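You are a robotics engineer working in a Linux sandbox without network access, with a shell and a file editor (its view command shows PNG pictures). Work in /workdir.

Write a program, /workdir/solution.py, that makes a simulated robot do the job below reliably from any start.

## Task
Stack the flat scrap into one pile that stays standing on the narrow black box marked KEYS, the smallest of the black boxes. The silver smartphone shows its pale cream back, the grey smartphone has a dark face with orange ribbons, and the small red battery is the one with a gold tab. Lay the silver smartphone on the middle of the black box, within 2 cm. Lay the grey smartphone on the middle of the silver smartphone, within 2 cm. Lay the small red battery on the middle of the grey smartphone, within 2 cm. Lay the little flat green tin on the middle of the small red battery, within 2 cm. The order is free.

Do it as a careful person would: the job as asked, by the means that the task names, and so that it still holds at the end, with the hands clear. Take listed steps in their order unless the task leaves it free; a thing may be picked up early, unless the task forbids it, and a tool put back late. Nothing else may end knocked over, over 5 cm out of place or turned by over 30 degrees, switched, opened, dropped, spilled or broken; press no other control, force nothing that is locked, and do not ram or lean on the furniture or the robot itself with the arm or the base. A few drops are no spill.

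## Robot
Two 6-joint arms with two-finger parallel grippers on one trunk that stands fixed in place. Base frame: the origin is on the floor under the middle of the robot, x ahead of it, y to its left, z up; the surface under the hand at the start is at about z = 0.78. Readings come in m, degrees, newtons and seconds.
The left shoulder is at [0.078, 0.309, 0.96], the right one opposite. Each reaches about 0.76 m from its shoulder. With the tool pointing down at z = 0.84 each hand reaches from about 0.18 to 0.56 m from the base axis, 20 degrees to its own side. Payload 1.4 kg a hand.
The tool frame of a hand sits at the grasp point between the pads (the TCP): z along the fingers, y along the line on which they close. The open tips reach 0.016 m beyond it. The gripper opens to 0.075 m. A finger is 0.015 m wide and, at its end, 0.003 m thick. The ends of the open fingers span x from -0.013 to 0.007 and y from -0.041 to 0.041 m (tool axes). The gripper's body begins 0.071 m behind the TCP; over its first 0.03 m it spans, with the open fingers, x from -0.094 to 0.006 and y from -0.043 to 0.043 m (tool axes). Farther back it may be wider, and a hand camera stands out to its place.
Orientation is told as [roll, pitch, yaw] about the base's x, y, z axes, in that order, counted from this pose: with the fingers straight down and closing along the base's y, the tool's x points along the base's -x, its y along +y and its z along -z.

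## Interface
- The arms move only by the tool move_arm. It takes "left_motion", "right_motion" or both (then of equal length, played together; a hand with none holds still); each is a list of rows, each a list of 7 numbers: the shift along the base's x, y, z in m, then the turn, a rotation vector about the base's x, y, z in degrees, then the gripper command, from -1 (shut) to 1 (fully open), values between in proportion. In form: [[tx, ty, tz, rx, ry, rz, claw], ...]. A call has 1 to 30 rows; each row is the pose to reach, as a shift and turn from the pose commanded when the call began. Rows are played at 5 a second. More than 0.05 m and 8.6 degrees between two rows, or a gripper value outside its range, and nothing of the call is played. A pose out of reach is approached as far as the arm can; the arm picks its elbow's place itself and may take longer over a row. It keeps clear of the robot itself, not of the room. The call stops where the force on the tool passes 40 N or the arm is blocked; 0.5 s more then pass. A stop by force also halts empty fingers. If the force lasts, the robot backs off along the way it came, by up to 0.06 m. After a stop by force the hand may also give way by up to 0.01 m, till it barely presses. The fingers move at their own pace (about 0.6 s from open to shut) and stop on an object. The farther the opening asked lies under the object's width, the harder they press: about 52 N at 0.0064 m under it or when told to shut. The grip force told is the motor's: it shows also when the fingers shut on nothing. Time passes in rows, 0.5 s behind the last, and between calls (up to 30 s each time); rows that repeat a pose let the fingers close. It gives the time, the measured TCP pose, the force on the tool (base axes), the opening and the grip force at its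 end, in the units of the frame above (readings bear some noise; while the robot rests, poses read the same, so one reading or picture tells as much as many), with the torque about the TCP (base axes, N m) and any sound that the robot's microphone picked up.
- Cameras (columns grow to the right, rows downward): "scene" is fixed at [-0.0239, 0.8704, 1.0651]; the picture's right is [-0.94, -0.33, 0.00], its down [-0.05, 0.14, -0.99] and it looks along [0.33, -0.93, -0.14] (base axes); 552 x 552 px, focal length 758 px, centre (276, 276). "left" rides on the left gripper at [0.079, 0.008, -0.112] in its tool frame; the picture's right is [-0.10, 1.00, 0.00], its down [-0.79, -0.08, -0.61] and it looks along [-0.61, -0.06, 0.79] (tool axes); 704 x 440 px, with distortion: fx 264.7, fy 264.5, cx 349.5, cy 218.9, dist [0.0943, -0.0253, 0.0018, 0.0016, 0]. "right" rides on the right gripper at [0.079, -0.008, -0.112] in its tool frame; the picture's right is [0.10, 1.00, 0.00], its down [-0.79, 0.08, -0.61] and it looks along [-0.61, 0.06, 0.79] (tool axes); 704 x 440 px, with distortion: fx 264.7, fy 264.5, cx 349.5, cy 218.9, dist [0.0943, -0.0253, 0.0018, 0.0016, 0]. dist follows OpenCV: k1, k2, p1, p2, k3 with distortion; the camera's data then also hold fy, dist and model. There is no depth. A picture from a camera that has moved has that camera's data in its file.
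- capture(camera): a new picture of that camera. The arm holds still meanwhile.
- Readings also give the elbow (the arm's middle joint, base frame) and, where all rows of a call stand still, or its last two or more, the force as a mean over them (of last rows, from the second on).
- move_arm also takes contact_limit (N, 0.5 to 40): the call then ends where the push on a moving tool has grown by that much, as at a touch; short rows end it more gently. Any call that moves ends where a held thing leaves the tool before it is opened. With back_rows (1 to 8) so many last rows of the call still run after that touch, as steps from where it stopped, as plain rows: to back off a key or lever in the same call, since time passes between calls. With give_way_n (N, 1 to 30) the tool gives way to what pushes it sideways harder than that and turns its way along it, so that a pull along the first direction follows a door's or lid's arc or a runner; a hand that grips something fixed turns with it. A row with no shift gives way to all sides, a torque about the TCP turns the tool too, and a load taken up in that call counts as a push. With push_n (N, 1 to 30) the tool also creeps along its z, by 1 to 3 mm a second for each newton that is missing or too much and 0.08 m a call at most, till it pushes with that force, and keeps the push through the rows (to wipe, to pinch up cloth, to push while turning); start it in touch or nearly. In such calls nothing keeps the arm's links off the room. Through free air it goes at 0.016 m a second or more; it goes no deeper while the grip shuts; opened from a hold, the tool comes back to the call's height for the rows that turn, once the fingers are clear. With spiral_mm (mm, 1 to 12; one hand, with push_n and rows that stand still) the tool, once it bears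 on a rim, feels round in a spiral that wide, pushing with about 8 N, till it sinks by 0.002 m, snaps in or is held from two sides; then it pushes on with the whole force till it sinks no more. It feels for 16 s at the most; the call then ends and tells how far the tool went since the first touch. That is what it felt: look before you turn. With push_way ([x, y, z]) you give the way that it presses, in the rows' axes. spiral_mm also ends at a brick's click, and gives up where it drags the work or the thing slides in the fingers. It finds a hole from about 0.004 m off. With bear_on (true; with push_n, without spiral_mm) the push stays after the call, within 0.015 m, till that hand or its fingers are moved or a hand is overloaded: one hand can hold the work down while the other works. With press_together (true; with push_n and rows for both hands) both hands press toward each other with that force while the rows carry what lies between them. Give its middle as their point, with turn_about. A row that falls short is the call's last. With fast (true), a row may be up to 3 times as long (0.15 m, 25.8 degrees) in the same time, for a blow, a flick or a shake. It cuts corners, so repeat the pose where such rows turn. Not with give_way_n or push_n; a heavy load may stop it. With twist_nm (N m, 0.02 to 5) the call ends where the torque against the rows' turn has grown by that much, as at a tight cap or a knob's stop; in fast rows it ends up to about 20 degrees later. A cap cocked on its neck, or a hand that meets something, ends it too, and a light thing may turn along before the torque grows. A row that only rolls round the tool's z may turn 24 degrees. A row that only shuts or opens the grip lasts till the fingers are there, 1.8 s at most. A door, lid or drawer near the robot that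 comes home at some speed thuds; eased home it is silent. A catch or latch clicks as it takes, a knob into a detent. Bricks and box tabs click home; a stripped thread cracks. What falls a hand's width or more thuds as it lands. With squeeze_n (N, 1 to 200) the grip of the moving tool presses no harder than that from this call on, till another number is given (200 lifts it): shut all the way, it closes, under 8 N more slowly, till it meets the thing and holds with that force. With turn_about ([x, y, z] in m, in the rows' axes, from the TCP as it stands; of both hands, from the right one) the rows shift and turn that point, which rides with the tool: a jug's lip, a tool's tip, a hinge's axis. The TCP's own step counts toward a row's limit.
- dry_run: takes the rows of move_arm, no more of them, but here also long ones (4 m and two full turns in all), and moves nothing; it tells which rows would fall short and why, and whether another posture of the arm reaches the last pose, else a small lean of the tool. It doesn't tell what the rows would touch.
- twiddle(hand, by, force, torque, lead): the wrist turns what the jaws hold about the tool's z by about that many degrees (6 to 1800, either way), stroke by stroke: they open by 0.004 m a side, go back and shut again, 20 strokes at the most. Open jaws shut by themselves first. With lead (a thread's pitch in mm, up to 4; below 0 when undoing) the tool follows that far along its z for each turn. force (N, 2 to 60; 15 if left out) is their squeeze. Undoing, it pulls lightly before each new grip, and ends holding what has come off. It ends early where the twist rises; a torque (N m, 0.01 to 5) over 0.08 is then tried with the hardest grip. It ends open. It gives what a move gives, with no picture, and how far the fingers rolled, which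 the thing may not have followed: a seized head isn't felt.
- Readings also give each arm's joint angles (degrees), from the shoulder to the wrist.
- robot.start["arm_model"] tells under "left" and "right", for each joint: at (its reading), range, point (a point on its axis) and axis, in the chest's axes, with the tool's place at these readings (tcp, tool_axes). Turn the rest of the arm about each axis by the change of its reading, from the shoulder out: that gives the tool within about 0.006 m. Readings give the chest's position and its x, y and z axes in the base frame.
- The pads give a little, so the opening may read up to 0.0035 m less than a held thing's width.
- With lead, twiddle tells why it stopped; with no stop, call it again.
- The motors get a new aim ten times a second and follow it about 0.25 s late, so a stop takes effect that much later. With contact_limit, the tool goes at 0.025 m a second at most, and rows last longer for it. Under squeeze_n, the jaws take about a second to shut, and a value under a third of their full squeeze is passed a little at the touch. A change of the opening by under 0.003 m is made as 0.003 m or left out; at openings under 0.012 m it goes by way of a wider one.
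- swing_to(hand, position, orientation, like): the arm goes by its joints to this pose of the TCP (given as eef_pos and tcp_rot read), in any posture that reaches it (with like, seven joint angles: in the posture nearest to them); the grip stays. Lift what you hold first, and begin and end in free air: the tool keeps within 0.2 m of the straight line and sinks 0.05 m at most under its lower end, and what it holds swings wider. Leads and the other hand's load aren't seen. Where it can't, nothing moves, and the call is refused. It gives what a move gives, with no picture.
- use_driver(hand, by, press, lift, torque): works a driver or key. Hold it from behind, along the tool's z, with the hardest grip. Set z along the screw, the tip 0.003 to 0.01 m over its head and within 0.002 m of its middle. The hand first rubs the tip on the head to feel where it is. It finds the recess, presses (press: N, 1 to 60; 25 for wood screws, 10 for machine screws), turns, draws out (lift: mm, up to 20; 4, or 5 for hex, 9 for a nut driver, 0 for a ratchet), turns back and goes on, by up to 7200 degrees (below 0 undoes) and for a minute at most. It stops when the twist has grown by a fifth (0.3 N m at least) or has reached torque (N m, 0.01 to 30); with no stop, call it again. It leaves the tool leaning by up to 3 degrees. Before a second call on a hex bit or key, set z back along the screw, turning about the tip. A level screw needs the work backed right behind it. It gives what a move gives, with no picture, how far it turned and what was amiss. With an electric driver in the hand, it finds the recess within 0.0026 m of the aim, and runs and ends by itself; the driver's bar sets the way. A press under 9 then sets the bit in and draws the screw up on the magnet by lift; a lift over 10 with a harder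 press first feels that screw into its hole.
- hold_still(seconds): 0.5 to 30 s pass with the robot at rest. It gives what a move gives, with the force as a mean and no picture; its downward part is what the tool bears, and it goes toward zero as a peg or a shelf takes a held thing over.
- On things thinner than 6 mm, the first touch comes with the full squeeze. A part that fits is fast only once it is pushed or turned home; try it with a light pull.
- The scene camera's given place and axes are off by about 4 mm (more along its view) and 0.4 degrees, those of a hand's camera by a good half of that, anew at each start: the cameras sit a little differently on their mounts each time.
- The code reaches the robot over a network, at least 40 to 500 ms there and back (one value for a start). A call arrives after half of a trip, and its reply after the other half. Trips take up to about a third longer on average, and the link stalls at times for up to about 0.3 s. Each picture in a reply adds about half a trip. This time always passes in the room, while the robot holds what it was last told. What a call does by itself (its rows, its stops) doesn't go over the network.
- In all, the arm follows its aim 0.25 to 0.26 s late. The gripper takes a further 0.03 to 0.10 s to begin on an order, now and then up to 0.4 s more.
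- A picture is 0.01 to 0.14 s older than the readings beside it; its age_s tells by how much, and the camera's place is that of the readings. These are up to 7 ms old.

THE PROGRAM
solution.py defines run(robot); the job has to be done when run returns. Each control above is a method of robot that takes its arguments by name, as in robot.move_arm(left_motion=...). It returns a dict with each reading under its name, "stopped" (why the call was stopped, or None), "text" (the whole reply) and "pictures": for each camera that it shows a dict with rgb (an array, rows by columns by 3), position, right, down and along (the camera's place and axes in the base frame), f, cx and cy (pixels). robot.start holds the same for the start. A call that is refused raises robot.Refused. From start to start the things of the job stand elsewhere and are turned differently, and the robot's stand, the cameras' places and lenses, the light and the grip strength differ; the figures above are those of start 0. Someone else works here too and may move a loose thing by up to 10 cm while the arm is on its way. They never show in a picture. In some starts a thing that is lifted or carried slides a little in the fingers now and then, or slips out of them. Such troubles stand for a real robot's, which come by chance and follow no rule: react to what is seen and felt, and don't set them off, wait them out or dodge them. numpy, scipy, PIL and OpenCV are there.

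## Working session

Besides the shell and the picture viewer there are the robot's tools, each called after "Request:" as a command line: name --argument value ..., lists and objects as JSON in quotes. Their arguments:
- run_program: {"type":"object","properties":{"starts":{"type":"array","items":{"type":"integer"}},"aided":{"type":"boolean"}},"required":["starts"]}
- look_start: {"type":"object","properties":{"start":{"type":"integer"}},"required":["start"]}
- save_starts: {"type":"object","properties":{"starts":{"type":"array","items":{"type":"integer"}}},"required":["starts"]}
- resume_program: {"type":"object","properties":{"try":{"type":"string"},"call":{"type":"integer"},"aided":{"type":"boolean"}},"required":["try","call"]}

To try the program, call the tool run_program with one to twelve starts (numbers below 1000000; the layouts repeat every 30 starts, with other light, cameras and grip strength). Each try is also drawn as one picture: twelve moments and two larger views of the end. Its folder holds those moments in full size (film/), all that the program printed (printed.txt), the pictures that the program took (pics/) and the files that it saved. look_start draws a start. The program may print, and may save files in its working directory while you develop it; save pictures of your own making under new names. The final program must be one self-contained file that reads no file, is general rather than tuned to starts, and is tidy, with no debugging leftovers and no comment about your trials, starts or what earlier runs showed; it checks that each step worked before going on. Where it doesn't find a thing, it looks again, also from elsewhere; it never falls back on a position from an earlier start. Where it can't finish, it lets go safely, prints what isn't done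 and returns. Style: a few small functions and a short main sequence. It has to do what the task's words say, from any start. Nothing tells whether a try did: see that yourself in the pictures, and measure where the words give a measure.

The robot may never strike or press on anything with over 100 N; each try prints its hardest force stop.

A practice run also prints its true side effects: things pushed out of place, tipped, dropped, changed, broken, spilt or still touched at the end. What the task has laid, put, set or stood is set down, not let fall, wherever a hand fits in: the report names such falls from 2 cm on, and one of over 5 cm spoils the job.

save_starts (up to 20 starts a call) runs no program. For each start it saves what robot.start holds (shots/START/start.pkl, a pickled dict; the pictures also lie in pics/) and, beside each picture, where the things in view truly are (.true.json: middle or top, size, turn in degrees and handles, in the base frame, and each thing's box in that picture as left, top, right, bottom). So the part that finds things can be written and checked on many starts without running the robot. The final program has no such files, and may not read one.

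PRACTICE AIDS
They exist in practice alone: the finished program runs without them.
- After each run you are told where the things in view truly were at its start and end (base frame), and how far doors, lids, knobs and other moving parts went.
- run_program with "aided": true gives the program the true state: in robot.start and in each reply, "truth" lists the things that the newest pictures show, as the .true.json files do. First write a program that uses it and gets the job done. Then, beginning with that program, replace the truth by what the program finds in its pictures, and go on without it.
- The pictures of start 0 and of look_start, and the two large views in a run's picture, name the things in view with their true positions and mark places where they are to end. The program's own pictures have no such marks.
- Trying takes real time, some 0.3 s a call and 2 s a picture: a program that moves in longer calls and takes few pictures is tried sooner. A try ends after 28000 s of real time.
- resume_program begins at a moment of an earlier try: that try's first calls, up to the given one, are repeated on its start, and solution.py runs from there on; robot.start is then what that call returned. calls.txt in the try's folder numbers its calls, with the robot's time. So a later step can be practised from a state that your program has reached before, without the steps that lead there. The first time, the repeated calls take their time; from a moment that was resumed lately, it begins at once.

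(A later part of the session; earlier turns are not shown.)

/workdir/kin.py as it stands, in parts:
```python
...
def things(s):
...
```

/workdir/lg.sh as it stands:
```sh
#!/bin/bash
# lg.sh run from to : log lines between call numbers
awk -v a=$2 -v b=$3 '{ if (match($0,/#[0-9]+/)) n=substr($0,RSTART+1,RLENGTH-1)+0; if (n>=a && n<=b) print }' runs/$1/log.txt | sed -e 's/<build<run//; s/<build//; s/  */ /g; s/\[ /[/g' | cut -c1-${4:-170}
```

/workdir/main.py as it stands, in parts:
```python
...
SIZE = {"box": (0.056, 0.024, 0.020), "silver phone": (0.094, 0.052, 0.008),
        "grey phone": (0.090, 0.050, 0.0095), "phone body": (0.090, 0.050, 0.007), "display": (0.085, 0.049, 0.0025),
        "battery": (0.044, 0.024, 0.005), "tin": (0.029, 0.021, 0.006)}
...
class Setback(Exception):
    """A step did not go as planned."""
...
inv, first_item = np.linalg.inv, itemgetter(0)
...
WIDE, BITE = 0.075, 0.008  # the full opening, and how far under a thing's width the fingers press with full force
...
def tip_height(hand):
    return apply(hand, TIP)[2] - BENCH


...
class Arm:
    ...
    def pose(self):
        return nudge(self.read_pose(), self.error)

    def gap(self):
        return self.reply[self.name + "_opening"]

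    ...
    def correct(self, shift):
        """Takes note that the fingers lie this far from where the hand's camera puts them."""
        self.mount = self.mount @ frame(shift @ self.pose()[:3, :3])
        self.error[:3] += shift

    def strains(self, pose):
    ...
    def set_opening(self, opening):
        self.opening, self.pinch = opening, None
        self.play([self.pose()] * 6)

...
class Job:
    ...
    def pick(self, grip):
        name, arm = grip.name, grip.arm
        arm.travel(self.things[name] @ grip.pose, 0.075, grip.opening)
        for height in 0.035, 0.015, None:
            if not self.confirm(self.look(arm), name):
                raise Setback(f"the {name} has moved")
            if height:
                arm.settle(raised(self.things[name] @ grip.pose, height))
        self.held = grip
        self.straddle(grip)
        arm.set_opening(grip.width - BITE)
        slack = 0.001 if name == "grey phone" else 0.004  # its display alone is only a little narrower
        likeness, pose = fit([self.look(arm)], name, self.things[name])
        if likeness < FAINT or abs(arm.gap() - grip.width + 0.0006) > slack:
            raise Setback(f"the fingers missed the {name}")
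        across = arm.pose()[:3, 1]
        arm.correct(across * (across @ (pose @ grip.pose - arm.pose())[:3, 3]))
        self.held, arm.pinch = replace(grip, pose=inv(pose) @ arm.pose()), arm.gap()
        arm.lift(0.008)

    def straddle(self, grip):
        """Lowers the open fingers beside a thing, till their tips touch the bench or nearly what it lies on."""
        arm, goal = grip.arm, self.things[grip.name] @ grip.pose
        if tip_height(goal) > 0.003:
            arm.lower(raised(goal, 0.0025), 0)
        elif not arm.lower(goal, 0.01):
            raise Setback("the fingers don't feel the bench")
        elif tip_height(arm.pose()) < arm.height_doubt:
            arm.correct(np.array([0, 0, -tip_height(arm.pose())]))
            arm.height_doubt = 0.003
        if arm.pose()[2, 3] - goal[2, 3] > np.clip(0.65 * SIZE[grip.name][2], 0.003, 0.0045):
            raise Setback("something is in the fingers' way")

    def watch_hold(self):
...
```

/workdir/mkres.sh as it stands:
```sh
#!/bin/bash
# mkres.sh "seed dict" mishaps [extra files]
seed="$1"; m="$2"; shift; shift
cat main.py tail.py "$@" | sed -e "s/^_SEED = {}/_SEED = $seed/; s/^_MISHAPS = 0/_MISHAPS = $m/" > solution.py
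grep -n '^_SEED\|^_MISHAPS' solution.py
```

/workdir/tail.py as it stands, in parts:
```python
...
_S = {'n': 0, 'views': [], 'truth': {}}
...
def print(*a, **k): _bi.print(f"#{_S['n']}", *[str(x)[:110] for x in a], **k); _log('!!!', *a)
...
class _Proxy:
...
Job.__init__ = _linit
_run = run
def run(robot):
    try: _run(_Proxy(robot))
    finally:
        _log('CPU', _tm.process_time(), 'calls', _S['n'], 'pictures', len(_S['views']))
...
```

```bash
cd /workdir; ./lg.sh 024_start132 20 152 160 | grep -v 'survey\|park' | cut -c1-150
```

```text
SURVEY 4820 front 0.287
 guess tin s=0.82 at[529.5 -210.1 786. -24.8 0. 0. ]
 guess tin s=0.82 at[529.5 -210.1 786. 155.1 0. 0. ]
 guess tin s=0.82 at[529.5 -210.1 786. -24.8 0. 0. ]
 guess tin s=0.82 at[529.5 -210.1 786. 155.2 0. 0. ]
 guess tin s=0.83 at[529.5 -210.1 786. 154.9 0. 0. ]
 guess tin s=0.83 at[529.5 -210.1 786. -25.1 0. 0. ]
 guess battery s=0.79 at[524.6 -26.2 785. -90.5 0. 0. ]
 guess battery s=0.68 at[525. -26.3 785. 89.8 0. 0. ]
 guess grey phone s=0.42 at[416.3 -256.5 789.5 -21.3 0. 0. ]
 guess silver phone s=0.81 at[445.9 -153. 808. -166.1 0. 0. ]
FOUND box [442.6 -155.5 800. -163.4 0. 0. ]
FOUND silver phone [445.9 -153. 808. -166.1 0. 0. ]
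FOUND grey phone [417.7 -254.8 789.4 -15. -3. 11.1]
FOUND battery [524.6 -26.2 785. -90.5 0. 0. ]
FOUND tin [529.5 -210.1 786. 154.9 0. 0. ]
PLAN grey phone right [0. 0. 0.] open 0.072 strain [-1.7 -1.6 -4.1 -5.4] [-0.1 -0.4 -5.7 -6. ] to [445.9 -153. 817.5 13.9 0. 0. ] cpu 0.5
 #23 t229.0 r move<travel<pick n15 ask[141.1 180.5 -109.6] got[140.8 178.5 -107.6] rot[-0.7 -1.7 0.1] z76.8 F[-4.7, -0.5, 0.8] o0.0722 g0.0
LOOK #25 specks 1713 change[-9.7 8.9 0.4 2.5 3.9 -0.4] err[-7.4 -6. -1.5 -2.2 4.5 -3.7] tipz 77.8
 guess grey phone s=0.75 at[417.8 -254.7 789.4 -14.8 -3. 11.1]
 #26 t232.6 r move<settle<pick n7 ask[10.1 -6.9 -42.5] got[14.9 -4.3 -39.4] rot[0.7 -0.6 -0.1] z38.0 F[-0.9, 0.5, 1.6] o0.0722 g0.0
 #27 t233.6 r move<settle<pick n2 ask[-4.8 -2.6 -3.1] got[-3.7 -2.4 -3.9] rot[-0.1 -0.1 0.3] z34.1 F[0.3, 0.0, 0.8] o0.0722 g0.0
LOOK #28 specks 1105 change[-0.4 1.9 -0. 0.3 -0.1 -0.1] err[-7.8 -4.1 -1.5 -1.9 4.4 -3.7] tipz 34.1
 guess grey phone s=0.79 at[417.7 -254.6 789.4 -14.7 -3. 11.1]
 #29 t235.6 r move<settle<pick n4 ask[-0.8 -2. -19.2] got[-1.3 -1.5 -18. ] rot[0.2 -0.1 0.3] z16.1 F[0.3, 0.7, 1.1] o0.0722 g0.0
LOOK #30 specks 782 change[-0.4 0.8 0.3 -0.1 -0.1 0.1] err[-8.2 -3.2 -1.2 -2. 4.4 -3.6] tipz 16.4
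 guess grey phone s=0.81 at[417.6 -254.5 789.4 -14.6 -3.1 11.1]
 #31 t237.1 r lower<straddle<pick n2 ask[0.8 -1.2 -6. ] got[-1.1 -1.3 -7.4] rot[-0.3 0.2 0.1] z9.0 F[-0.8, 0.6, 1.6] o0.0722 g0.0
 #32 t238.0 r lower<straddle<pick n2 ask[1.9 0.1 -3.6] got[-0.3 -0.2 -1.2] rot[-0. 0.4 -0.1] z7.8 F[-3.4, -0.2, 3.8] o0.0718 g0.2
 #33 t239.0 r lower<straddle<pick n2 ask[2.2 0.3 -3.2] got[0.1 0.2 -0.3] rot[0. 0.5 -0.1] z7.5 F[-4.6, 0.5, 5.4] o0.0718 g0.1
 #34 t240.0 r lower<straddle<pick n2 ask[0. 0. -3.] got[0.2 -0.1 -0.2] rot[0. 0. 0.] z7.3 F[-4.0, 0.0, 6.0] o0.0718 g0.0
 #35 t240.9 r lower<straddle<pick n2 ask[0. 0. -3.] got[0. 0. -0.3] rot[0. 0.1 -0. ] z7.0 F[-4.9, 0.1, 8.9] o0.0718 g0.0
 #36 t241.9 r lower<straddle<pick n2 ask[0. 0. 9.2] got[-0.1 0.1 0.8] rot[0. 0. 0.] z7.8 F[-4.4, 0.0, 3.6] o0.0718 g0.1
CORRECT right [0. 0. -7.8] -> [-1.5 -10. 143.4]
 #37 t243.9 r set_opening<pick<transfer n6 ask[0. 0. 0.] got[3.1 0.6 -0.5] rot[-0.2 -0.7 -0.1] z-0.6 F[-3.2, 0.2, 2.7] o0.0477 g57.7
LOOK #38 specks 569 change[0.4 -1.1 0.3 0.1 0. -0.1] err[-7.8 -4.3 -8.7 -1.9 4.4 -3.7] tipz -0.2
 FIT pick<transfer grey phone s=0.80 own[-0.3 2.5 0. -0. -0. 2.2] at[418. -252.1 789.9 -12.4 -3.5 11. ]
!!! Setback: the fingers missed the grey phone.
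 #40 t246.5 r lower<put_down<run n2 ask[0. 0. -2.] got[0. -0.2 -0.2] rot[-0. -0. -0.1] z-0.4 F[-4.1, 0.4, 3.4] o0.0477 g58.3
 #41 t247.5 r lower<put_down<run n2 ask[0. 0. -2.] got[0.1 0.1 -0.2] rot[0. 0. 0.] z-0.6 F[-3.5, 0.8, 5.7] o0.0477 g58.7
 #42 t248.5 r lower<put_down<run n2 ask[0. 0. 4.] got[0. -0.1 0.3] rot[0. 0. 0.] z-0.3 F[-2.9, -0.4, 3.5] o0.0477 g58.1
 #43 t249.4 r lift<let_go<put_down n2 ask[0. 0. 1.2] got[0. 0.3 0.2] rot[0. 0. 0.] z-0.1 F[-3.0, 0.1, 3.3] o0.0477 g57.4
 #44 t250.4 r lift<let_go<put_down n2 ask[0. -0.3 1.2] got[0. -0.3 0.1] rot[0. 0.1 -0. ] z-0.0 F[-4.0, -0.2, 2.5] o0.0477 g57.8
 #45 t251.4 r lift<let_go<put_down n2 ask[0. 0. 1.2] got[0.3 -1. 0.4] rot[0. 0. 0.] z0.4 F[-0.6, 0.7, 1.8] o0.0477 g57.8
 #46 t252.4 r lift<let_go<put_down n2 ask[-0.3 1. 1.2] got[-0.1 0.9 -0.2] rot[0. 0. 0.] z0.2 F[0.5, 0.7, 2.7] o0.0477 g58.5
 #47 t253.3 r lift<let_go<put_down n2 ask[-0.2 0.1 1.2] got[0. 0.1 0.2] rot[0. 0. 0.] z0.4 F[1.6, -0.6, 1.5] o0.0477 g58.2
 #48 t254.3 r lift<let_go<put_down n2 ask[-0.2 0. 1.2] got[0. -0.2 0.1] rot[0. 0. 0.] z0.5 F[1.5, 0.1, 0.1] o0.0477 g58.3
 #49 t256.3 r set_opening<let_go<put_down n6 ask[0. 0. 0.] got[-0.2 -0.2 -0.1] rot[0. 0. 0.] z0.4 F[2.8, 0.4, 0.3] o0.0618 g0.1
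 #50 t257.3 r lift<let_go<put_down n2 ask[0. 0. 4.] got[-2.8 -0.1 0.7] rot[0.1 0.7 -0. ] z1.1 F[0.5, 0.5, -1.1] o0.0618 g0.0
 #51 t258.2 r lift<let_go<put_down n2 ask[2.8 0.1 4. ] got[1. 0.5 1.8] rot[0.1 0.6 0.1] z2.9 F[-0.5, 1.4, -1.2] o0.0618 g0.0
 #52 t259.2 r lift<let_go<put_down n2 ask[1.8 -0.4 4. ] got[2.1 0.5 3.4] rot[-0.1 0. 0.1] z6.3 F[-3.2, -0.1, -1.9] o0.0618 g0.0
 #53 t260.2 r lift<let_go<put_down n2 ask[-0.3 -0.9 4. ] got[-0.7 -0.7 2.8] rot[-0.1 0.1 0.1] z9.1 F[0.9, -0.3, -3.0] o0.0618 g0.1
 #54 t261.8 r move<travel<let_go n5 ask[0. 0. 30.] got[-0.1 -0.3 29.9] rot[-0. -0.1 -0.1] z39.0 F[0.1, 0.3, -1.9] o0.0618 g0.1
SURVEY 20332 front 0.277
 guess tin s=0.78 at[529.4 -210.2 786. 155.4 0. 0. ]
 guess battery s=0.79 at[524.6 -26.2 785. -90.6 0. 0. ]
 guess display s=0.41 at[416.5 -255.6 789.5 -22.3 0. 0. ]
 guess silver phone s=0.80 at[445.9 -153. 808. -165.8 0. 0. ]
FOUND box [442.6 -155.5 800. -163.4 0. 0. ]
FOUND silver phone [445.9 -153. 808. -165.8 0. 0. ]
FOUND phone body [418.4 -252.6 787.4 -12.8 0. 0. ]
FOUND display [418.4 -252.6 789.9 -12.8 -3.6 11. ]
FOUND battery [524.6 -26.2 785. -90.6 0. 0. ]
FOUND tin [529.4 -210.2 786. 155.4 0. 0. ]
PLAN display right [70. 0. 0.] open 0.031 strain [-2.1 -1.6 -3.6 -3. ] [-1.5 -1. -4.2 -3.3] to [418.4 -252.6 789.9 -12.8 0. 0. ] cpu 0.0
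!!! refit display
 #79 t335.2 r move<travel<pick n17 ask[118. 193. -107.] got[115.8 189.6 -105.1] rot[-1.6 4.1 -0.1] z77.1 F[-4.7, -0.7, 0.1] o0.0303 g0.0
LOOK #81 specks 1060 change[-7.8 6.3 2.5 1.1 2.6 -0.1] err[-6.6 -10.5 -7.5 -3.3 3.6 -3.7] tipz 79.8
 guess display s=0.68 at[417.7 -252. 789.9 -12.7 -3.6 11. ]
 #82 t338.7 r move<settle<pick n6 ask[9.2 -2.3 -29.4] got[11.8 1.1 -33.1] rot[-0.1 0.6 0.9] z46.3 F[4.0, -0.5, 0.0] o0.0303 g0.1
 #83 t339.7 r move<settle<pick n2 ask[-2.6 -3.4 3.7] got[-3. -1.5 3.2] rot[-0.1 0.2 0.6] z49.5 F[4.5, 1.0, -0.5] o0.0303 g0.0
 #84 t340.7 r move<settle<pick n2 ask[0.4 -1.9 0.5] got[0.6 -2.5 0. ] rot[-0.1 -0.1 0. ] z49.5 F[3.0, 0.5, -0.2] o0.0303 g0.1
LOOK #85 specks 963 change[-0.1 2.5 -2.1 0.6 0.1 0. ] err[-6.7 -8.1 -9.7 -2.7 3.7 -3.6] tipz 47.3
 guess display s=0.75 at[417.8 -251.9 789.9 -12.5 -3.7 11. ]
 #86 t342.6 r move<settle<pick n4 ask[0. -1.8 -17.3] got[2.2 -2.2 -9.1] rot[0.7 -1.4 -0.3] z38.2 F[0.0, 0.9, 1.5] o0.0303 g0.0
 #87 t343.9 r move<settle<pick n3 ask[-2.2 0.4 -8.2] got[-4.2 -1.2 -11.4] rot[-0.2 0.4 -0.2] z26.9 F[-2.2, -0.4, 1.0] o0.0303 g0.0
 #88 t344.8 r move<settle<pick n2 ask[2. 1.6 3.2] got[2.1 1. 2.3] rot[-0.2 0.1 -0.1] z29.2 F[-0.2, 0.0, 0.1] o0.0303 g0.0
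LOOK #89 specks 919 change[0.3 -2.1 0.6 0. -0. -0.3] err[-6.4 -10.1 -9. -2.7 3.7 -4. ] tipz 29.8
 guess display s=0.79 at[417.9 -251.8 790. -12.5 -3.6 11. ]
 #90 t346.3 r lower<straddle<pick n2 ask[-0.3 2.8 -4.9] got[2.5 2.1 -0.4] rot[-0. -0.6 -0.1] z29.4 F[0.6, -1.2, 1.2] o0.0303 g0.1
 #91 t347.3 r lower<straddle<pick n2 ask[0. 0. -4.7] got[-0.2 1. -4.9] rot[-0. 0.1 0.1] z24.5 F[-0.4, -1.1, 1.8] o0.0303 g0.0
 #92 t348.5 r lower<straddle<pick n2 ask[-2.6 -0.3 -2.8] got[-3.3 -0.6 -4.9] rot[-0. 0.1 0. ] z19.6 F[-2.1, 0.9, 1.6] o0.0303 g0.0
 #93 t349.4 r lower<straddle<pick n2 ask[0. 0. -2.] got[-0.1 0.2 -1.2] rot[0. 0. 0.] z18.4 F[-2.1, -0.9, 0.5] o0.0303 g0.0
 #94 t350.4 r lower<straddle<pick n2 ask[0. 0. -2.] got[0.8 0. -1.6] rot[0. 0. 0.] z16.8 F[-0.9, 0.3, 1.0] o0.0303 g0.1
 #95 t352.4 r set_opening<pick<transfer n6 ask[0. 0. 0.] got[0. -0.1 0. ] rot[-0.1 -0.1 -0. ] z16.8 F[-1.4, -0.5, 0.8] o0.0 g45.3
LOOK #96 specks 819 change[0. 0.2 0.4 -0.1 -0. 0.1] err[-6.3 -9.9 -8.6 -2.8 3.6 -3.9] tipz 17.2
 FIT pick<transfer display s=0.80 own[-6.8 -8.6 -0. -0. -0. -5.6] at[409.6 -258.6 787.9 -18. -2.6 11.3]
!!! Setback: the fingers missed the display.
 #98 t355.0 r lift<let_go<put_down n2 ask[0. 0. 1.2] got[0. -0.1 0.1] rot[0. 0. 0.] z17.2 F[-1.1, -0.9, 0.5] o0.0 g45.0
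 #99 t356.0 r lift<let_go<put_down n2 ask[0. 0.1 1.2] got[-0.7 0.6 0. ] rot[-0.1 0.1 0. ] z17.2 F[-1.9, -0.7, -0.5] o0.0 g45.0
 #100 t356.9 r lift<let_go<put_down n2 ask[0.7 -0.5 1.2] got[0.2 -1.6 -0.2] rot[0. 0.1 -0.1] z17.0 F[-1.9, -0.8, -0.5] o0.0 g45.4
 #101 t357.9 r lift<let_go<put_down n2 ask[0.5 1.1 1.2] got[-0.9 1.2 0.4] rot[0.1 0.3 0.1] z17.4 F[-0.6, -1.6, -0.2] o0.0 g44.7
 #102 t358.9 r lift<let_go<put_down n2 ask[1.4 -0.1 1.2] got[0.1 0.3 0.3] rot[-0. 0.4 0.2] z17.7 F[-3.9, -2.3, 0.1] o0.0 g45.0
 #103 t359.9 r lift<let_go<put_down n2 ask[1.3 -0.4 1.2] got[1. -0.9 0.7] rot[-0.1 0.1 0. ] z18.4 F[-0.5, 0.4, -1.3] o0.0 g45.4
 #104 t361.8 r set_opening<let_go<put_down n6 ask[0. 0. 0.] got[0.8 0.1 -0.1] rot[0. -0.1 0.1] z18.3 F[1.7, -0.5, -1.0] o0.0141 g0.1
 #105 t362.8 r lift<let_go<put_down n2 ask[0. 0. 4.] got[-0.7 0.3 0.4] rot[-0. 0.1 0. ] z18.7 F[0.7, 0.6, -1.1] o0.0141 g0.0
 #106 t363.8 r lift<let_go<put_down n2 ask[0.7 -0.3 4. ] got[-1.3 -0.2 3.1] rot[-0.1 0.5 -0. ] z21.8 F[1.3, 0.4, -2.1] o0.0141 g0.0
 #107 t364.8 r lift<let_go<put_down n2 ask[2. -0.1 4. ] got[2. -0.8 4.8] rot[-0. -0. -0.2] z26.6 F[-1.3, 0.4, -2.1] o0.0141 g0.1
 #108 t366.3 r move<travel<let_go n5 ask[0. 0. 30.] got[1. 0.6 29.7] rot[0. 0. 0.1] z56.3 F[1.3, -0.5, -1.9] o0.0141 g0.1
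SURVEY 18885 front 0.287
 guess tin s=0.75 at[529.6 -210. 786. 155.8 0. 0. ]
 guess battery s=0.78 at[524.5 -26.2 785. -90.6 0. 0. ]
 guess silver phone s=0.78 at[445.8 -153.1 808. -166.1 0. 0. ]
FOUND box [442.6 -155.5 800. -163.4 0. 0. ]
FOUND silver phone [445.8 -153.1 808. -166.1 0. 0. ]
FOUND phone body [409.9 -259.7 787. -18.4 0. 0. ]
FOUND display [409.9 -259.7 788.3 -18.4 -2.2 9.9]
FOUND battery [524.5 -26.2 785. -90.6 0. 0. ]
FOUND tin [529.6 -210. 786. 155.8 0. 0. ]
PLAN display right [70. 0. 0.] open 0.031 strain [-2.1 -1.5 -3.6 -3.4] [-1.6 -1. -4.1 -3.6] to [409.9 -259.7 789.5 -18.4 0. 0. ] cpu 0.0
!!! refit display
 #133 t438.1 r move<travel<pick n15 ask[111.8 181.1 -109.5] got[111.8 177.6 -108.3] rot[-1.4 3.2 -0.6] z76.5 F[-4.4, -1.1, -0.5] o0.0307 g0.0
LOOK #135 specks 1169 change[-8.7 7. 1.7 1.1 3.2 -0.2] err[-6.7 -10.4 -7.2 -3.3 3.6 -3.7] tipz 78.3
 guess display s=0.71 at[409.4 -259.1 788.3 -18.2 -2.2 9.9]
 #136 t441.3 r move<settle<pick n5 ask[8.2 -3.1 -29.1] got[9. -0.4 -33.7] rot[-0.1 0.8 0.7] z44.3 F[2.7, -0.3, 0.4] o0.0307 g0.1
 #137 t442.3 r move<settle<pick n2 ask[-0.8 -2.7 4.6] got[-0.1 -1.2 4.6] rot[-0.1 0.2 0.6] z48.8 F[4.3, 0.9, -0.3] o0.0307 g0.0
 #138 t443.3 r move<settle<pick n2 ask[-0.7 -1.5 -0. ] got[-1.5 -1.4 0.2] rot[-0.1 -0.2 0.4] z49.0 F[2.9, 0.5, -0.7] o0.0307 g0.1
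LOOK #139 specks 1036 change[-0.1 2.5 -2.1 0.6 0.1 0. ] err[-6.7 -7.9 -9.4 -2.7 3.7 -3.6] tipz 46.8
 guess display s=0.78 at[409.4 -259.1 788.3 -18.2 -2.3 9.9]
 #140 t445.2 r move<settle<pick n4 ask[0.8 -2.6 -18.1] got[3.5 -0.9 -11. ] rot[0.4 -1.1 0.2] z35.8 F[-0.4, 1.2, 1.3] o0.0307 g0.1
 #141 t446.4 r move<settle<pick n3 ask[-2.7 -1.7 -7.1] got[-3.6 -3.2 -7.3] rot[-0.1 -0.3 -0.5] z28.5 F[-0.4, -0.6, 1.0] o0.0307 g0.1
 #142 t447.3 r move<settle<pick n2 ask[0.9 1.5 0.2] got[-1.2 0.4 -3.2] rot[-0.1 0.3 -0.4] z25.4 F[-5.5, 0.0, -0.3] o0.0307 g0.0
 #143 t448.3 r move<settle<pick n2 ask[2.1 1.1 3.4] got[0.8 -0.1 1.6] rot[-0.1 0.3 -0.1] z27.0 F[-3.5, -0.2, -0.6] o0.0307 g0.2
LOOK #144 specks 873 change[0.2 -0.7 0.8 -0.1 -0.1 -0.1] err[-6.5 -8.6 -8.5 -2.8 3.6 -3.8] tipz 27.8
 guess display s=0.82 at[409.6 -259. 788.4 -18.2 -2.2 9.9]
 #145 t449.8 r lower<straddle<pick n2 ask[1.3 2.1 -4.6] got[0.9 1.3 -2.6] rot[-0.3 0.3 -0.1] z25.2 F[-4.1, -1.0, 0.4] o0.0307 g0.2
 #146 t450.8 r lower<straddle<pick n2 ask[0.4 0.8 -3.5] got[2.6 0.9 -2.3] rot[0. -0.1 0.2] z22.9 F[-2.1, 0.3, 1.6] o0.0307 g0.0
 #147 t451.7 r lower<straddle<pick n2 ask[-2.2 -0.1 -2.6] got[-0.3 -0.4 -2.6] rot[0.1 -0.4 0.2] z20.3 F[1.7, 0.8, 1.1] o0.0307 g0.1
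 #148 t452.7 r lower<straddle<pick n2 ask[0. 0. -2.] got[0.3 0.4 -0.8] rot[0. -0.1 0.1] z19.5 F[-0.3, 1.3, 1.6] o0.0307 g0.1
 #149 t453.7 r lower<straddle<pick n2 ask[0. 0. -2.] got[0.3 -0.2 -1.4] rot[0.1 -0.1 -0.1] z18.0 F[0.4, -0.2, 1.7] o0.0307 g0.1
 #150 t454.6 r lower<straddle<pick n2 ask[0. 0. -2.] got[-1.1 0. -1.8] rot[-0.1 0.1 0. ] z16.3 F[-1.8, -0.3, 1.4] o0.0307 g0.1
 #151 t456.6 r set_opening<pick<transfer n6 ask[0. 0. 0.] got[0.4 0.2 0. ] rot[0. -0.1 0.1] z16.2 F[-1.4, 0.4, 1.7] o0.0 g45.0
LOOK #152 specks 844 change[0.2 -0.8 0.3 0.1 0. -0.1] err[-6.3 -9.4 -8.3 -2.8 3.6 -3.9] tipz 16.5
 FIT pick<transfer display s=0.80 own[-0.2 -0.1 -0. -0. -0. 0.3] at[409.4 -259. 788.3 -17.9 -2.3 9.9]
!!! Setback: the fingers missed the display.
```

```bash
cd /workdir && ./lg.sh 024_start132 244 440 160 | grep -v 'survey\|park\|settle\|guess tin\|guess batt\|let_go' | cut -c1-150
```

```text
 #245 t651.0 r move<travel<pick n14 ask[107.4 185. -112.4] got[104.9 182. -110.8] rot[-0.9 2.5 0.2] z76.8 F[-3.7, -1.0, -0.7] o0.0307 g0.0
LOOK #247 specks 1341 change[-9.2 7.4 1.3 1.2 3.3 -0.2] err[-6.8 -9.9 -7.4 -3.2 3.7 -3.7] tipz 78.3
 guess display s=0.77 at[401.5 -263.1 787.4 -30.2 -0.2 10.1]
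LOOK #252 specks 1251 change[-0.2 2.3 -1.7 0.6 0.2 0.2] err[-7.1 -7.6 -9. -2.7 3.8 -3.6] tipz 46.0
 guess display s=0.79 at[401.5 -263.2 787.4 -30.3 -0.2 10.1]
LOOK #257 specks 1052 change[0.3 -1.5 0.8 -0.1 -0.2 -0.3] err[-6.8 -9.1 -8.2 -2.7 3.7 -3.9] tipz 29.0
 guess display s=0.83 at[401.6 -263.1 787.4 -30.1 -0.2 10.1]
 #258 t663.7 r lower<straddle<pick n2 ask[-0.2 1.4 -5.2] got[2.5 1.5 -2.5] rot[-0. -0.4 -0.4] z26.4 F[-1.5, -0.5, 0.8] o0.0307 g0.0
 #259 t664.7 r lower<straddle<pick n2 ask[-2.7 -0.1 -4.2] got[-2.4 -0.6 -3.8] rot[-0. -0.2 -0.2] z22.6 F[-0.7, -0.7, 2.0] o0.0307 g0.1
 #260 t665.7 r lower<straddle<pick n2 ask[-0.3 0.5 -2.6] got[-0.1 0.8 -2.3] rot[-0. -0. -0.] z20.3 F[0.0, 0.0, 2.6] o0.0307 g0.0
 #261 t666.6 r lower<straddle<pick n2 ask[-0.2 -0.3 -2. ] got[-1.1 -0.1 -2.2] rot[-0. 0.1 -0. ] z18.2 F[-0.2, -0.9, 1.7] o0.0307 g0.0
 #262 t667.6 r lower<straddle<pick n2 ask[0. 0. -2.] got[0.8 0. -0.7] rot[-0. -0.1 -0. ] z17.4 F[-1.1, -0.4, 2.0] o0.0307 g0.0
 #263 t668.6 r lower<straddle<pick n2 ask[0. 0. -2.] got[-0.7 0.2 -2.3] rot[0. 0. 0.] z15.1 F[0.1, -0.5, 1.8] o0.0307 g0.2
 #264 t670.6 r set_opening<pick<transfer n6 ask[0. 0. 0.] got[-0.9 0. -1.9] rot[-0. 0.4 0.1] z13.3 F[-2.1, -0.9, 1.6] o0.0089 g58.6
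LOOK #265 specks 981 change[0.2 -0.6 0.3 -0. -0. -0.1] err[-6.5 -9.7 -7.9 -2.8 3.7 -4. ] tipz 13.6
 FIT pick<transfer display s=0.28 own[-5.7 1.5 0. -0. 0. 0.9] at[397.4 -259. 787.6 -29.2 -0.4 10.1]
CORRECT right [-3.3 4. 0.3] -> [3.7 -9.6 143.7]
 #266 t672.0 r lift<pick<transfer n2 ask[0. 0. 4.] got[-0.8 -0.4 0.2] rot[-0.1 0.2 -0.1] z14.1 F[-1.1, -0.1, -0.8] o0.0089 g58.9
 #267 t673.0 r lift<pick<transfer n2 ask[0.8 0.4 4. ] got[-0.7 -0.1 2.7] rot[-0.1 0.7 -0. ] z16.9 F[0.5, -0.7, -1.2] o0.0089 g58.6
 #268 t674.0 r lift<pick<transfer n2 ask[1.5 0.5 4. ] got[0.1 0.2 0.9] rot[-0.1 0.6 0.1] z17.8 F[2.2, -0.3, -1.7] o0.0089 g58.7
 #269 t675.0 r lift<pick<transfer n2 ask[1.4 0.3 4. ] got[3.1 0.2 5.7] rot[0. -0.5 0.2] z23.4 F[5.3, 0.2, -1.4] o0.0089 g59.5
LOOK #270 specks 1090 change[-0.6 0.5 -1. 0. 0.2 0.2] err[-10.4 -5.3 -8.6 -2.7 3.8 -3.8] tipz 22.4
 guess display s=0.77 at[393.5 -262.7 795. -46.4 2.6 10. ]
 #271 t677.3 r move<travel<carry n6 ask[0. 0. 44.6] got[-0.9 -0.3 41.2] rot[-0. 0.4 -0.1] z63.6 F[0.7, -0.2, -3.0] o0.0089 g59.0
 #272 t679.5 r move<travel<carry n8 ask[94.3 -13.6 2.4] got[96. -11.2 11.8] rot[1.9 0.3 0.1] z76.2 F[-5.8, -1.1, -0.7] o0.0089 g58.8
LOOK #274 specks 1047 change[-1.2 -1.5 1.5 -0.2 -0.7 0.1] err[-11.6 -6.7 -7.1 -2.9 3.1 -3.7] tipz 77.6
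 guess display s=0.84 at[492.2 -276.8 852. -29.5 0.5 1.7]
 guess phone body s=0.69 at[427.2 -227.9 787. 149.2 0. 0. ]
 guess phone body s=0.70 at[427.2 -228. 787. -30.9 0. 0. ]
 guess phone body s=0.42 at[405.4 -214.8 787. 148.4 0. 0. ]
 guess phone body s=0.40 at[405.4 -214.9 787. -31.5 0. 0. ]
 guess phone body s=0.44 at[442.7 -237. 787. 150. 0. 0. ]
 guess phone body s=0.45 at[442.9 -237.1 787. -30.1 0. 0. ]
 guess phone body s=0.45 at[415.7 -221.1 787. 148.8 0. 0. ]
 guess phone body s=0.45 at[415.7 -221.1 787. -31.2 0. 0. ]
!!! Setback: the phone body isn't where the display can be laid on it.
 #276 t687.9 r move<travel<carry n18 ask[-141. 277.4 -17.6] got[-135.4 267.9 -17.1] rot[0.5 0.2 0.5] z60.7 F[-0.4, 0.1, 0.1] o0.0 g45.2 clock: 687.9
left_eef_pos: [0.2784, 0.4201, 0.9856]
left_tcp_rot: [-0.2, -1.5, 0.4]
left_wrist_force: [-0.1, 0.3, 0.3]
left_ft_torque: [0.06, -0.03, 0.02]
left_opening: 0.0751
left_gripper_force: 0.0
left_joint angles: [-25.1, 2.4, 0.0, 100.6, 75.7, 89.2, -24.8]
left_elbow: [0.088, 0.313, 1.224]
right_eef_pos: [0.359, 0.0196, 0.8638]
right_tcp_rot: [-0.7, -4.1, 60.8]
right_wrist_force: [-0.4, 0.1,
!!! Setback: the right hand has lost its hold.
SURVEY 18288 front 0.287
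 guess phone body s=0.62 at[426.7 -228.2 787. -31.2 0. 0. ]
 guess phone body s=0.62 at[426.7 -228.2 787. 148.8 0. 0. ]
 guess phone body s=0.62 at[426.7 -228.2 787. -31.2 0. 0. ]
 guess silver phone s=0.78 at[445.8 -153.1 808. -166.1 0. 0. ]
FOUND box [442.6 -155.5 800. -163.4 0. 0. ]
FOUND silver phone [445.8 -153.1 808. -166.1 0. 0. ]
FOUND phone body [426.7 -228.2 787. -31.2 0. 0. ]
FOUND display [381. -27.3 783.5 -30.4 0.2 0.4]
FOUND battery [524.5 -26.3 785. -90.6 0. 0. ]
FOUND tin [529.6 -210.1 786. 155.4 0. 0. ]
PLAN silver phone right [180. 0. 0.] open 0.074 strain [-0.1 -0.4 -5.7 -6.1] [0.4 -0.3 -6.2 -0.3] to [355.5 100. 788. 135. 0. 0. ] cpu 0.3
!!! via bench: silver phone
 #309 t768.3 r move<travel<pick n19 ask[159.3 271.6 -107.5] got[161.4 269. -104.1] rot[0.8 0.4 -0.1] z78.4 F[-5.0, -2.5, -0.8] o0.0751 g0.1
LOOK #311 specks 1693 change[-7.5 3.1 2.6 0.6 2.1 -0.3] err[-6.2 -7.5 -6.8 -3.8 2.6 -3.6] tipz 81.3
 guess silver phone s=0.91 at[446.4 -153.9 808. -166.3 0. 0. ]
LOOK #316 specks 1147 change[-0.8 0.1 -1.3 0.1 0. -0. ] err[-7. -7.5 -8.1 -3.7 2.7 -3.6] tipz 53.0
 guess silver phone s=0.91 at[446.4 -153.9 808. -166.3 0. 0. ]
LOOK #320 specks 843 change[0.1 0.7 1.2 0. -0.1 0. ] err[-6.9 -6.8 -6.9 -3.7 2.6 -3.6] tipz 35.0
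 guess silver phone s=0.90 at[446.5 -153.9 808. -166.4 0. 0. ]
 #321 t780.0 r lower<straddle<pick n2 ask[0.7 -1.3 -5. ] got[2.3 0.2 -2.7] rot[0.2 -0.3 -0.1] z32.3 F[2.2, 0.6, 0.6] o0.0751 g0.1
 #322 t780.9 r lower<straddle<pick n2 ask[-1.6 -1.5 -3.9] got[-2.5 -1.6 -5.2] rot[-0. 0.2 -0.1] z27.1 F[-1.8, -0.8, -0.7] o0.0751 g0.2
 #323 t781.9 r lower<straddle<pick n2 ask[0.9 0.1 -2. ] got[1.3 0.6 -0.9] rot[-0. -0.1 -0.1] z26.2 F[-0.7, 0.5, 2.1] o0.0751 g0.0
 #324 t782.9 r lower<straddle<pick n2 ask[0. 0. -2.] got[0.1 0.3 -0.5] rot[0.1 -0.2 0.1] z25.7 F[-0.9, 0.1, 2.0] o0.0751 g0.1
 #325 t783.8 r lower<straddle<pick n2 ask[0. 0. -2.] got[0.4 -0.4 -2.8] rot[-0. 0.1 -0.1] z22.9 F[-2.1, -0.4, 0.9] o0.0751 g0.1
 #326 t784.8 r lower<straddle<pick n2 ask[0. 0. -2.] got[-0.2 0. -2.3] rot[0. -0.1 0. ] z20.6 F[0.1, 1.1, 1.4] o0.0751 g0.1
 #327 t786.8 r set_opening<pick<transfer n6 ask[0. 0. 0.] got[-0.1 -0.2 -0.8] rot[0.2 0.1 0.3] z19.8 F[-1.1, 0.4, 0.4] o0.0511 g58.7
LOOK #328 specks 714 change[-0.8 0.6 0.3 0. 0.1 0.1] err[-7.7 -6.2 -6.6 -3.7 2.7 -3.4] tipz 20.1
 FIT pick<transfer silver phone s=0.86 own[0. 2. 0. 0. 0. 0.] at[446.9 -155.8 808. -166.4 0. 0. ]
CORRECT right [0.7 -2.7 -0. ] -> [0.9 -9.8 143.5]
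 #329 t788.2 r lift<pick<transfer n2 ask[0. 0. 4.] got[-1.2 -0.7 0.4] rot[-0.2 0.3 -0. ] z20.5 F[0.4, 0.4, -0.4] o0.0511 g58.5
 #330 t789.0 r lift<pick<transfer n2 ask[1.2 0.7 4. ] got[1.2 1.1 4.5] rot[-0.1 0.2 0.1] z25.0 F[1.6, 0.4, -0.2] o0.044 g0.0 clock: 789.0
left_eef_pos: [0.2788, 0.4195, 0.9827]
left_tcp_rot: [-0.5, -1.4, 0.4]
left_wrist_force: [-1.0, -0.1, -1.5]
left_ft_torque: [0.06, 0.01, 0.02]
left_opening: 0.0751
left_gripper_force: 0.0
left_joint angles: [-25.2, 2.6, 0.0, 101.1, 75.2, 89.0, -24.7]
left_elbow: [0.0889, 0.3139, 1.224]
right_eef_pos: [0.456, -0.1461, 0.8276]
right_tcp_rot: [2.9, -3.5, 17.4]
right_wrist_force: [1.6, 0.
!!! Setback: the right hand has lost its hold.
SURVEY 18940 front 0.287
 guess display s=0.77 at[380.9 -27.2 783.5 -30.3 0.2 0.4]
 guess phone body s=0.76 at[426.5 -228.1 787. -31.2 0. 0. ]
 guess silver phone s=0.87 at[428.3 -93. 788. -160.6 0. 0. ]
 guess silver phone s=0.71 at[427.9 -93.2 788. 19.3 0. 0. ]
 guess silver phone s=0.43 at[446.2 -86.7 788. 19.9 0. 0. ]
 guess silver phone s=0.46 at[409.9 -99.5 788. -160.3 0. 0. ]
 guess silver phone s=0.44 at[414.6 -98. 788. 19.6 0. 0. ]
 guess silver phone s=0.41 at[405.1 -101.4 788. 19.6 0. 0. ]
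 guess box s=0.72 at[444.6 -155.8 800. -163.5 0. 0. ]
FOUND box [444.6 -155.8 800. -163.5 0. 0. ]
FOUND silver phone [428.3 -93. 788. -160.6 0. 0. ]
FOUND phone body [426.5 -228.1 787. -31.2 0. 0. ]
FOUND display [380.9 -27.2 783.5 -30.3 0.2 0.4]
FOUND battery [524.6 -26.2 785. -90.6 0. 0. ]
FOUND tin [529.5 -210.2 786. 155.3 0. 0. ]
PLAN display right [70. -10. -0.] open 0.031 strain [-0.8 -1.4 -5. -6.2] [-1.7 -1.5 -4. -4.5] to [426.5 -228.1 789.5 -31.2 0. 0. ] cpu 0.0
!!! refit display
 #365 t856.4 r move<travel<pick n24 ask[85.6 416.9 -105. ] got[87. 415.3 -102.8] rot[-0.1 2.7 0.2] z77.3 F[-4.2, -3.6, -1.5] o0.0307 g0.1
LOOK #367 specks 1453 change[-2.6 -1.6 1.2 0.1 0.8 -0.3] err[-0.7 -16.4 -9.9 -4.5 1.5 -4. ] tipz 78.6
 guess display s=0.88 at[380.9 -27.3 783.5 -30.2 0.2 0.4]
LOOK #372 specks 1173 change[0.1 0.3 -0.8 0.2 -0.1 0. ] err[-0.7 -16.1 -10.7 -4.3 1.4 -4. ] tipz 42.5
 guess display s=0.89 at[380.9 -27.4 783.5 -30.1 0.2 0.4]
LOOK #377 specks 947 change[0.2 -0.1 0.6 -0.1 -0.1 0.1] err[-0.4 -16.1 -10. -4.4 1.3 -3.9] tipz 22.7
 guess display s=0.88 at[380.9 -27.4 783.5 -30.1 0.2 0.4]
 #378 t869.0 r lower<straddle<pick n2 ask[0.9 0.5 -4.6] got[1.2 1.7 -4.7] rot[-0.2 0.3 0.2] z18.0 F[0.3, -0.9, 0.6] o0.0307 g0.0
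 #379 t870.0 r lower<straddle<pick n2 ask[-0.3 -1.2 -2.7] got[0.4 -0.4 -2.7] rot[0. 0.1 0.2] z15.3 F[0.5, 0.5, 0.9] o0.0307 g0.1
 #380 t871.0 r lower<straddle<pick n2 ask[-0.7 -0.8 -2. ] got[-1. -0.9 -3.1] rot[-0.1 0.1 0. ] z12.2 F[3.0, 2.6, 0.2] o0.0307 g0.1
 #381 t871.9 r lower<straddle<pick n2 ask[0. 0. -2.] got[-0.4 -0.1 -1.1] rot[0.1 -0. 0. ] z11.1 F[-0.5, 0.9, 1.3] o0.0307 g0.1
 #382 t873.9 r set_opening<pick<transfer n6 ask[0. 0. 0.] got[0.1 -0.5 -0.5] rot[0. 0. 0.] z10.6 F[1.5, 2.0, 0.2] o0.0 g45.7
LOOK #383 specks 1048 change[-0.5 0. -0.3 -0. 0.1 -0. ] err[-0.9 -16.1 -10.3 -4.4 1.4 -3.9] tipz 10.3
 FIT pick<transfer display s=0.89 own[-0.2 0. 0. -0. -0. 0.1] at[380.7 -27.3 783.5 -30. 0.2 0.4]
!!! Setback: the fingers missed the display.
SURVEY 18641 front 0.279
 guess display s=0.77 at[380.9 -27.2 783.5 -30.4 0.2 0.4]
 guess phone body s=0.75 at[426.5 -228.1 787. -31.2 0. 0. ]
 guess silver phone s=0.85 at[428.4 -92.9 788. -160.5 0. 0. ]
 guess box s=0.72 at[444.6 -155.9 800. -163.5 0. 0. ]
FOUND box [444.6 -155.9 800. -163.5 0. 0. ]
FOUND silver phone [428.4 -92.9 788. -160.5 0. 0. ]
FOUND phone body [426.5 -228.1 787. -31.2 0. 0. ]
FOUND display [380.9 -27.2 783.5 -30.4 0.2 0.4]
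FOUND battery [524.5 -26.2 785. -90.6 0. 0. ]
FOUND tin [529.5 -210.2 786. 155.5 0. 0. ]
PLAN display right [70. -20. 0.] open 0.031 strain [-1.6 -2.3 -4.1 -6.2] [-2.4 -2.2 -3.2 -4.5] to [426.5 -228.1 789.5 -31.2 0. 0. ] cpu 0.0
!!! refit display
 #419 t933.1 r move<travel<pick n24 ask[89.3 407.6 -107.1] got[88.5 403.9 -103.8] rot[-1.5 2.8 1. ] z78.3 F[-2.8, -3.3, 0.1] o0.0307 g0.0
LOOK #421 specks 1423 change[-2.4 -0.8 -1.3 0.5 1.2 -0.5] err[-0.2 -15.8 -12. -4. 1.9 -4.2] tipz 77.1
 guess display s=0.89 at[380.8 -27.4 783.5 -30.1 0.2 0.4]
LOOK #426 specks 1185 change[0.4 0.2 -0.7 0.1 -0. 0.1] err[0.3 -15.6 -12.7 -3.8 1.9 -4.1] tipz 41.4
 guess display s=0.88 at[380.8 -27.4 783.5 -30.2 0.2 0.4]
LOOK #431 specks 1073 change[0.3 -0.3 0.1 0. 0.1 -0.1] err[0.6 -15.9 -12.6 -3.8 1.9 -4.2] tipz 22.5
 guess display s=0.87 at[380.9 -27.4 783.5 -30.2 0.2 0.4]
 #432 t945.7 r lower<straddle<pick n2 ask[-0.5 -0.5 -4.5] got[-0.1 0.3 -0.4] rot[0.2 -0.2 -0.2] z22.1 F[-0.2, -0.2, 1.3] o0.0307 g0.0
 #433 t946.8 r lower<straddle<pick n2 ask[0. 0. -4.4] got[1. 0.8 -3.9] rot[0.1 -0.1 0. ] z18.2 F[-0.3, -0.4, 2.6] o0.0307 g0.1
 #434 t947.8 r lower<straddle<pick n2 ask[-1.4 -1.6 -2.8] got[-0.4 -0.8 -2.1] rot[0.2 -0.1 -0.2] z16.1 F[0.4, 0.1, 0.9] o0.0307 g0.1
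 #435 t948.8 r lower<straddle<pick n2 ask[-1. -0.8 -2. ] got[-1.3 -1.4 -1.8] rot[0. 0.2 0. ] z14.3 F[0.8, 0.0, 2.1] o0.0307 g0.1
 #436 t949.7 r lower<straddle<pick n2 ask[0. 0. -2.] got[-0.6 -1. -2.5] rot[-0.1 0.1 -0. ] z11.8 F[-0.9, 0.0, 2.0] o0.0307 g0.2
 #437 t950.7 r lower<straddle<pick n2 ask[0. 0. -2.] got[0.4 0.1 -2.4] rot[-0.1 0.1 -0.1] z9.4 F[-0.2, 0.6, 1.8] o0.0307 g0.0
 #438 t952.7 r set_opening<pick<transfer n6 ask[0. 0. 0.] got[0.7 0.9 0.2] rot[0.1 -0.3 0.2] z9.6 F[-1.9, -2.1, 2.0] o0.0 g45.0
LOOK #439 specks 1035 change[-0.1 0.4 0.5 0.1 -0.1 0.1] err[0.5 -15.6 -12.1 -3.7 1.8 -4.2] tipz 10.1
 FIT pick<transfer display s=0.88 own[-3.8 1.5 0. -0. -0. 0.4] at[378.3 -24.2 783.6 -29.9 0.2 0.4]
!!! Setback: the fingers missed the display.
```

```bash
cd /workdir && for f in runs/01[4-9]*/log.txt runs/02[0-2]*/log.txt; do for a in right left; do grep -m1 "^CORRECT $a \[ *0\. *0\. " $f | sed 's/.*\[ *0\. *0\. *\([-0-9. ]*\)\] ->.*/\1/'; done; done | sort -n | tr '\n' ' '; echo; python - <<'E'
s=open('main.py').read()
def rep(a,b):
    global s
    assert s.count(a)==1,(s.count(a),a)
    s=s.replace(a,b)
rep('''        self.straddle(grip)
        arm.set_opening(grip.width - BITE)
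''','''        too_high = self.straddle(grip)
        arm.set_opening(grip.width - BITE)
''')
rep('''        arm.correct(across * (across @ (pose @ grip.pose - arm.pose())[:3, 3]))
''','''        arm.correct(across * (across @ (pose @ grip.pose - arm.pose())[:3, 3]) - [0, 0, too_high])
''')
rep('''        """Lowers the open fingers beside a thing, till their tips touch the bench or nearly what it lies on."""
        arm, goal = grip.arm, self.things[grip.name] @ grip.pose
''','''        """Lowers the open fingers beside a thing, till their tips touch the bench or nearly what it lies on.

        Returns how much too high the tips are reckoned, where the bench has shown that."""
        arm, goal, too_high = grip.arm, self.things[grip.name] @ grip.pose, 0
''')
rep('''            arm.correct(np.array([0, 0, -tip_height(arm.pose())]))
            arm.height_doubt = 0.003
        if arm.pose()[2, 3] - goal[2, 3] > np.clip(0.65 * SIZE[grip.name][2], 0.003, 0.0045):
            raise Setback("something is in the fingers' way")
''','''            too_high = tip_height(arm.pose())
        if arm.pose()[2, 3] - too_high - goal[2, 3] > np.clip(0.65 * SIZE[grip.name][2], 0.003, 0.0045):
            raise Setback("something is in the fingers' way")
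        return too_high
''')
rep('''        self.error[:3] += shift
''','''        self.error[:3] += shift
''')
open('main.py','w').write(s)
E
grep -n "height_doubt" main.py
```

```text
-5. -4.4 -4.1 -3.3 -3.2 -3.2 -2.6 -2.4 -2.4 -2.1 -2.1 -2.1 -1.9 -1.8 -1.7 -1.7 -1.7 -1.6 -1.6 -1.5 -1.3 -1.1 -1. -0.9 -0.8 -0.4 -0.2 -0.2 -0.2 -0.2 -0.1 -0. -0. 0.3 0.3 0.4 0.4 0.4 0.5 0.5 0.5 0.6 0.6 0.7 0.7 0.9 0.9 1. 1.2 1.3 1.4 1.5 1.6 1.7 1.9 2.1 2.1 2.2 2.2 2.3 2.3 2.4 2.5 2.5 3.1 3.2 3.5 3.5 3.9 3.9 4. 4.2 4.5 4.8 4.8 5.2 5.2 5.2 
399:        self.height_doubt = 0.008  # of the finger tips, till they have felt the bench
833:        elif tip_height(arm.pose()) < arm.height_doubt:
```

```bash
cd /workdir && python - <<'E'
s=open('main.py').read()
def rep(a,b):
    global s
    assert s.count(a)==1,(s.count(a),a)
    s=s.replace(a,b)
rep('''        self.error[:3] += shift
''','''        self.error[:3] += shift
''')
rep('''        self.held, arm.pinch = replace(grip, pose=inv(pose) @ arm.pose()), arm.gap()
''','''        if too_high:
            arm.height_doubt = 0.003
        self.held, arm.pinch = replace(grip, pose=inv(pose) @ arm.pose()), arm.gap()
''')
open('main.py','w').write(s)
t=open('tail.py').read()
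t=t.replace('''_run = run
def run(robot):
    try: _run(_Proxy(robot))
''','''_CAP = 7
_surv0 = Job.survey
def _csurv(self, shift):
    _S['nsurv'] = _S.get('nsurv', 0) + 1
    if _S['nsurv'] > _CAP: raise SystemExit
    _surv0(self, shift)
Job.survey = _csurv
_run = run
def run(robot):
    try: _run(_Proxy(robot))
    except SystemExit: print('CAPPED')
''')
open('tail.py','w').write(t)
E
sed -n 803,842p main.py; ./mkres.sh "{'box': (442.6,-155.5,800,-163.4), 'silver phone': (445.9,-153.1,808,-165.9)}" 1
```

```text
    def pick(self, grip):
        name, arm = grip.name, grip.arm
        arm.travel(self.things[name] @ grip.pose, 0.075, grip.opening)
        for height in 0.035, 0.015, None:
            if not self.confirm(self.look(arm), name):
                raise Setback(f"the {name} has moved")
            if height:
                arm.settle(raised(self.things[name] @ grip.pose, height))
        self.held = grip
        too_high = self.straddle(grip)
        arm.set_opening(grip.width - BITE)
        slack = 0.001 if name == "grey phone" else 0.004  # its display alone is only a little narrower
        likeness, pose = fit([self.look(arm)], name, self.things[name])
        if likeness < FAINT or abs(arm.gap() - grip.width + 0.0006) > slack:
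            raise Setback(f"the fingers missed the {name}")
        across = arm.pose()[:3, 1]
        arm.correct(across * (across @ (pose @ grip.pose - arm.pose())[:3, 3]) - [0, 0, too_high])
        if too_high:
            arm.height_doubt = 0.003
        self.held, arm.pinch = replace(grip, pose=inv(pose) @ arm.pose()), arm.gap()
        arm.lift(0.008)

    def straddle(self, grip):
        """Lowers the open fingers beside a thing, till their tips touch the bench or nearly what it lies on.

        Returns how much too high the tips are reckoned, where the bench has shown that."""
        arm, goal, too_high = grip.arm, self.things[grip.name] @ grip.pose, 0
        if tip_height(goal) > 0.003:
            arm.lower(raised(goal, 0.0025), 0)
        elif not arm.lower(goal, 0.01):
            raise Setback("the fingers don't feel the bench")
        elif tip_height(arm.pose()) < arm.height_doubt:
            too_high = tip_height(arm.pose())
        if arm.pose()[2, 3] - too_high - goal[2, 3] > np.clip(0.65 * SIZE[grip.name][2], 0.003, 0.0045):
            raise Setback("something is in the fingers' way")
        return too_high

    def watch_hold(self):
        """Takes a picture, notes how the held thing has slid in the fingers, and masks it in that picture."""
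1055:_SEED = {'box': (442.6,-155.5,800,-163.4), 'silver phone': (445.9,-153.1,808,-165.9)}
1056:_MISHAPS = 1
```

Request:
resume_program --try "022_start132" --call 122

```text
start 132: the program ran to its end; ended at 1021 s after 642 calls; force stops 0; side effects: none; picture: runs/025_start132/film.png
truly, at the start (base frame, m): old smartphone middle [0.413, 0.11, 0.784], turned -90.0 degrees; spares box middle [0.449, -0.151, 0.79], turned -162.0 degrees; old smartphone middle [0.37, -0.22, 0.783], turned -90.0 degrees; small scrap battery middle [0.53, -0.02, 0.782], turned -90.0 degrees; solder wick tin middle [0.536, -0.205, 0.783], turned 155.0 degrees; phone display middle [0.37, -0.218, 0.795], turned -93.0 degrees; masking tape roll middle [0.668, 0.299, 0.928], turned 0.0 degrees; iron cord middle [0.602, -0.352, 0.786]; card reader middle [0.651, 0.268, 0.784], turned -178.0 degrees; earphone bud middle [0.646, 0.172, 1.078], turned -91.0 degrees
truly, at the end (base frame, m): old smartphone middle [0.448, -0.151, 0.804], turned 166.0 degrees; spares box middle [0.45, -0.15, 0.79], turned -163.0 degrees; old smartphone middle [0.446, -0.152, 0.811], turned 14.0 degrees; small scrap battery middle [0.458, -0.151, 0.82], turned -104.0 degrees; solder wick tin middle [0.458, -0.152, 0.826], turned 76.0 degrees; phone display middle [0.446, -0.152, 0.823], turned 14.0 degrees; iron cord middle [0.602, -0.352, 0.786]; masking tape roll middle [0.668, 0.299, 0.928], turned 0.0 degrees; soldering iron middle [0.615, -0.624, 0.811], turned 0.0 degrees; card reader middle [0.651, 0.268, 0.784], turned -178.0 degrees; earphone bud middle [0.646, 0.172, 1.078], turned -91.0 degrees
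truly, parts that move: station heat knob turns from -120 (shut) to 120 (open) degrees: -120 at the start, -120 to -120 on the way, -120 at the end; station power switch turns from -10 (shut) to 10 (open) degrees: -10 at the start, -10 to -10 on the way, -10 at the end
#38 Setback: something is in the fingers' way.
#76 refit display
#103 Setback: the phone body isn't where the display can be laid on it.
#158 via bench: silver phone
#215 refit display
#308 Setback: the right hand has lost its hold.
#640 The pile stands.
```

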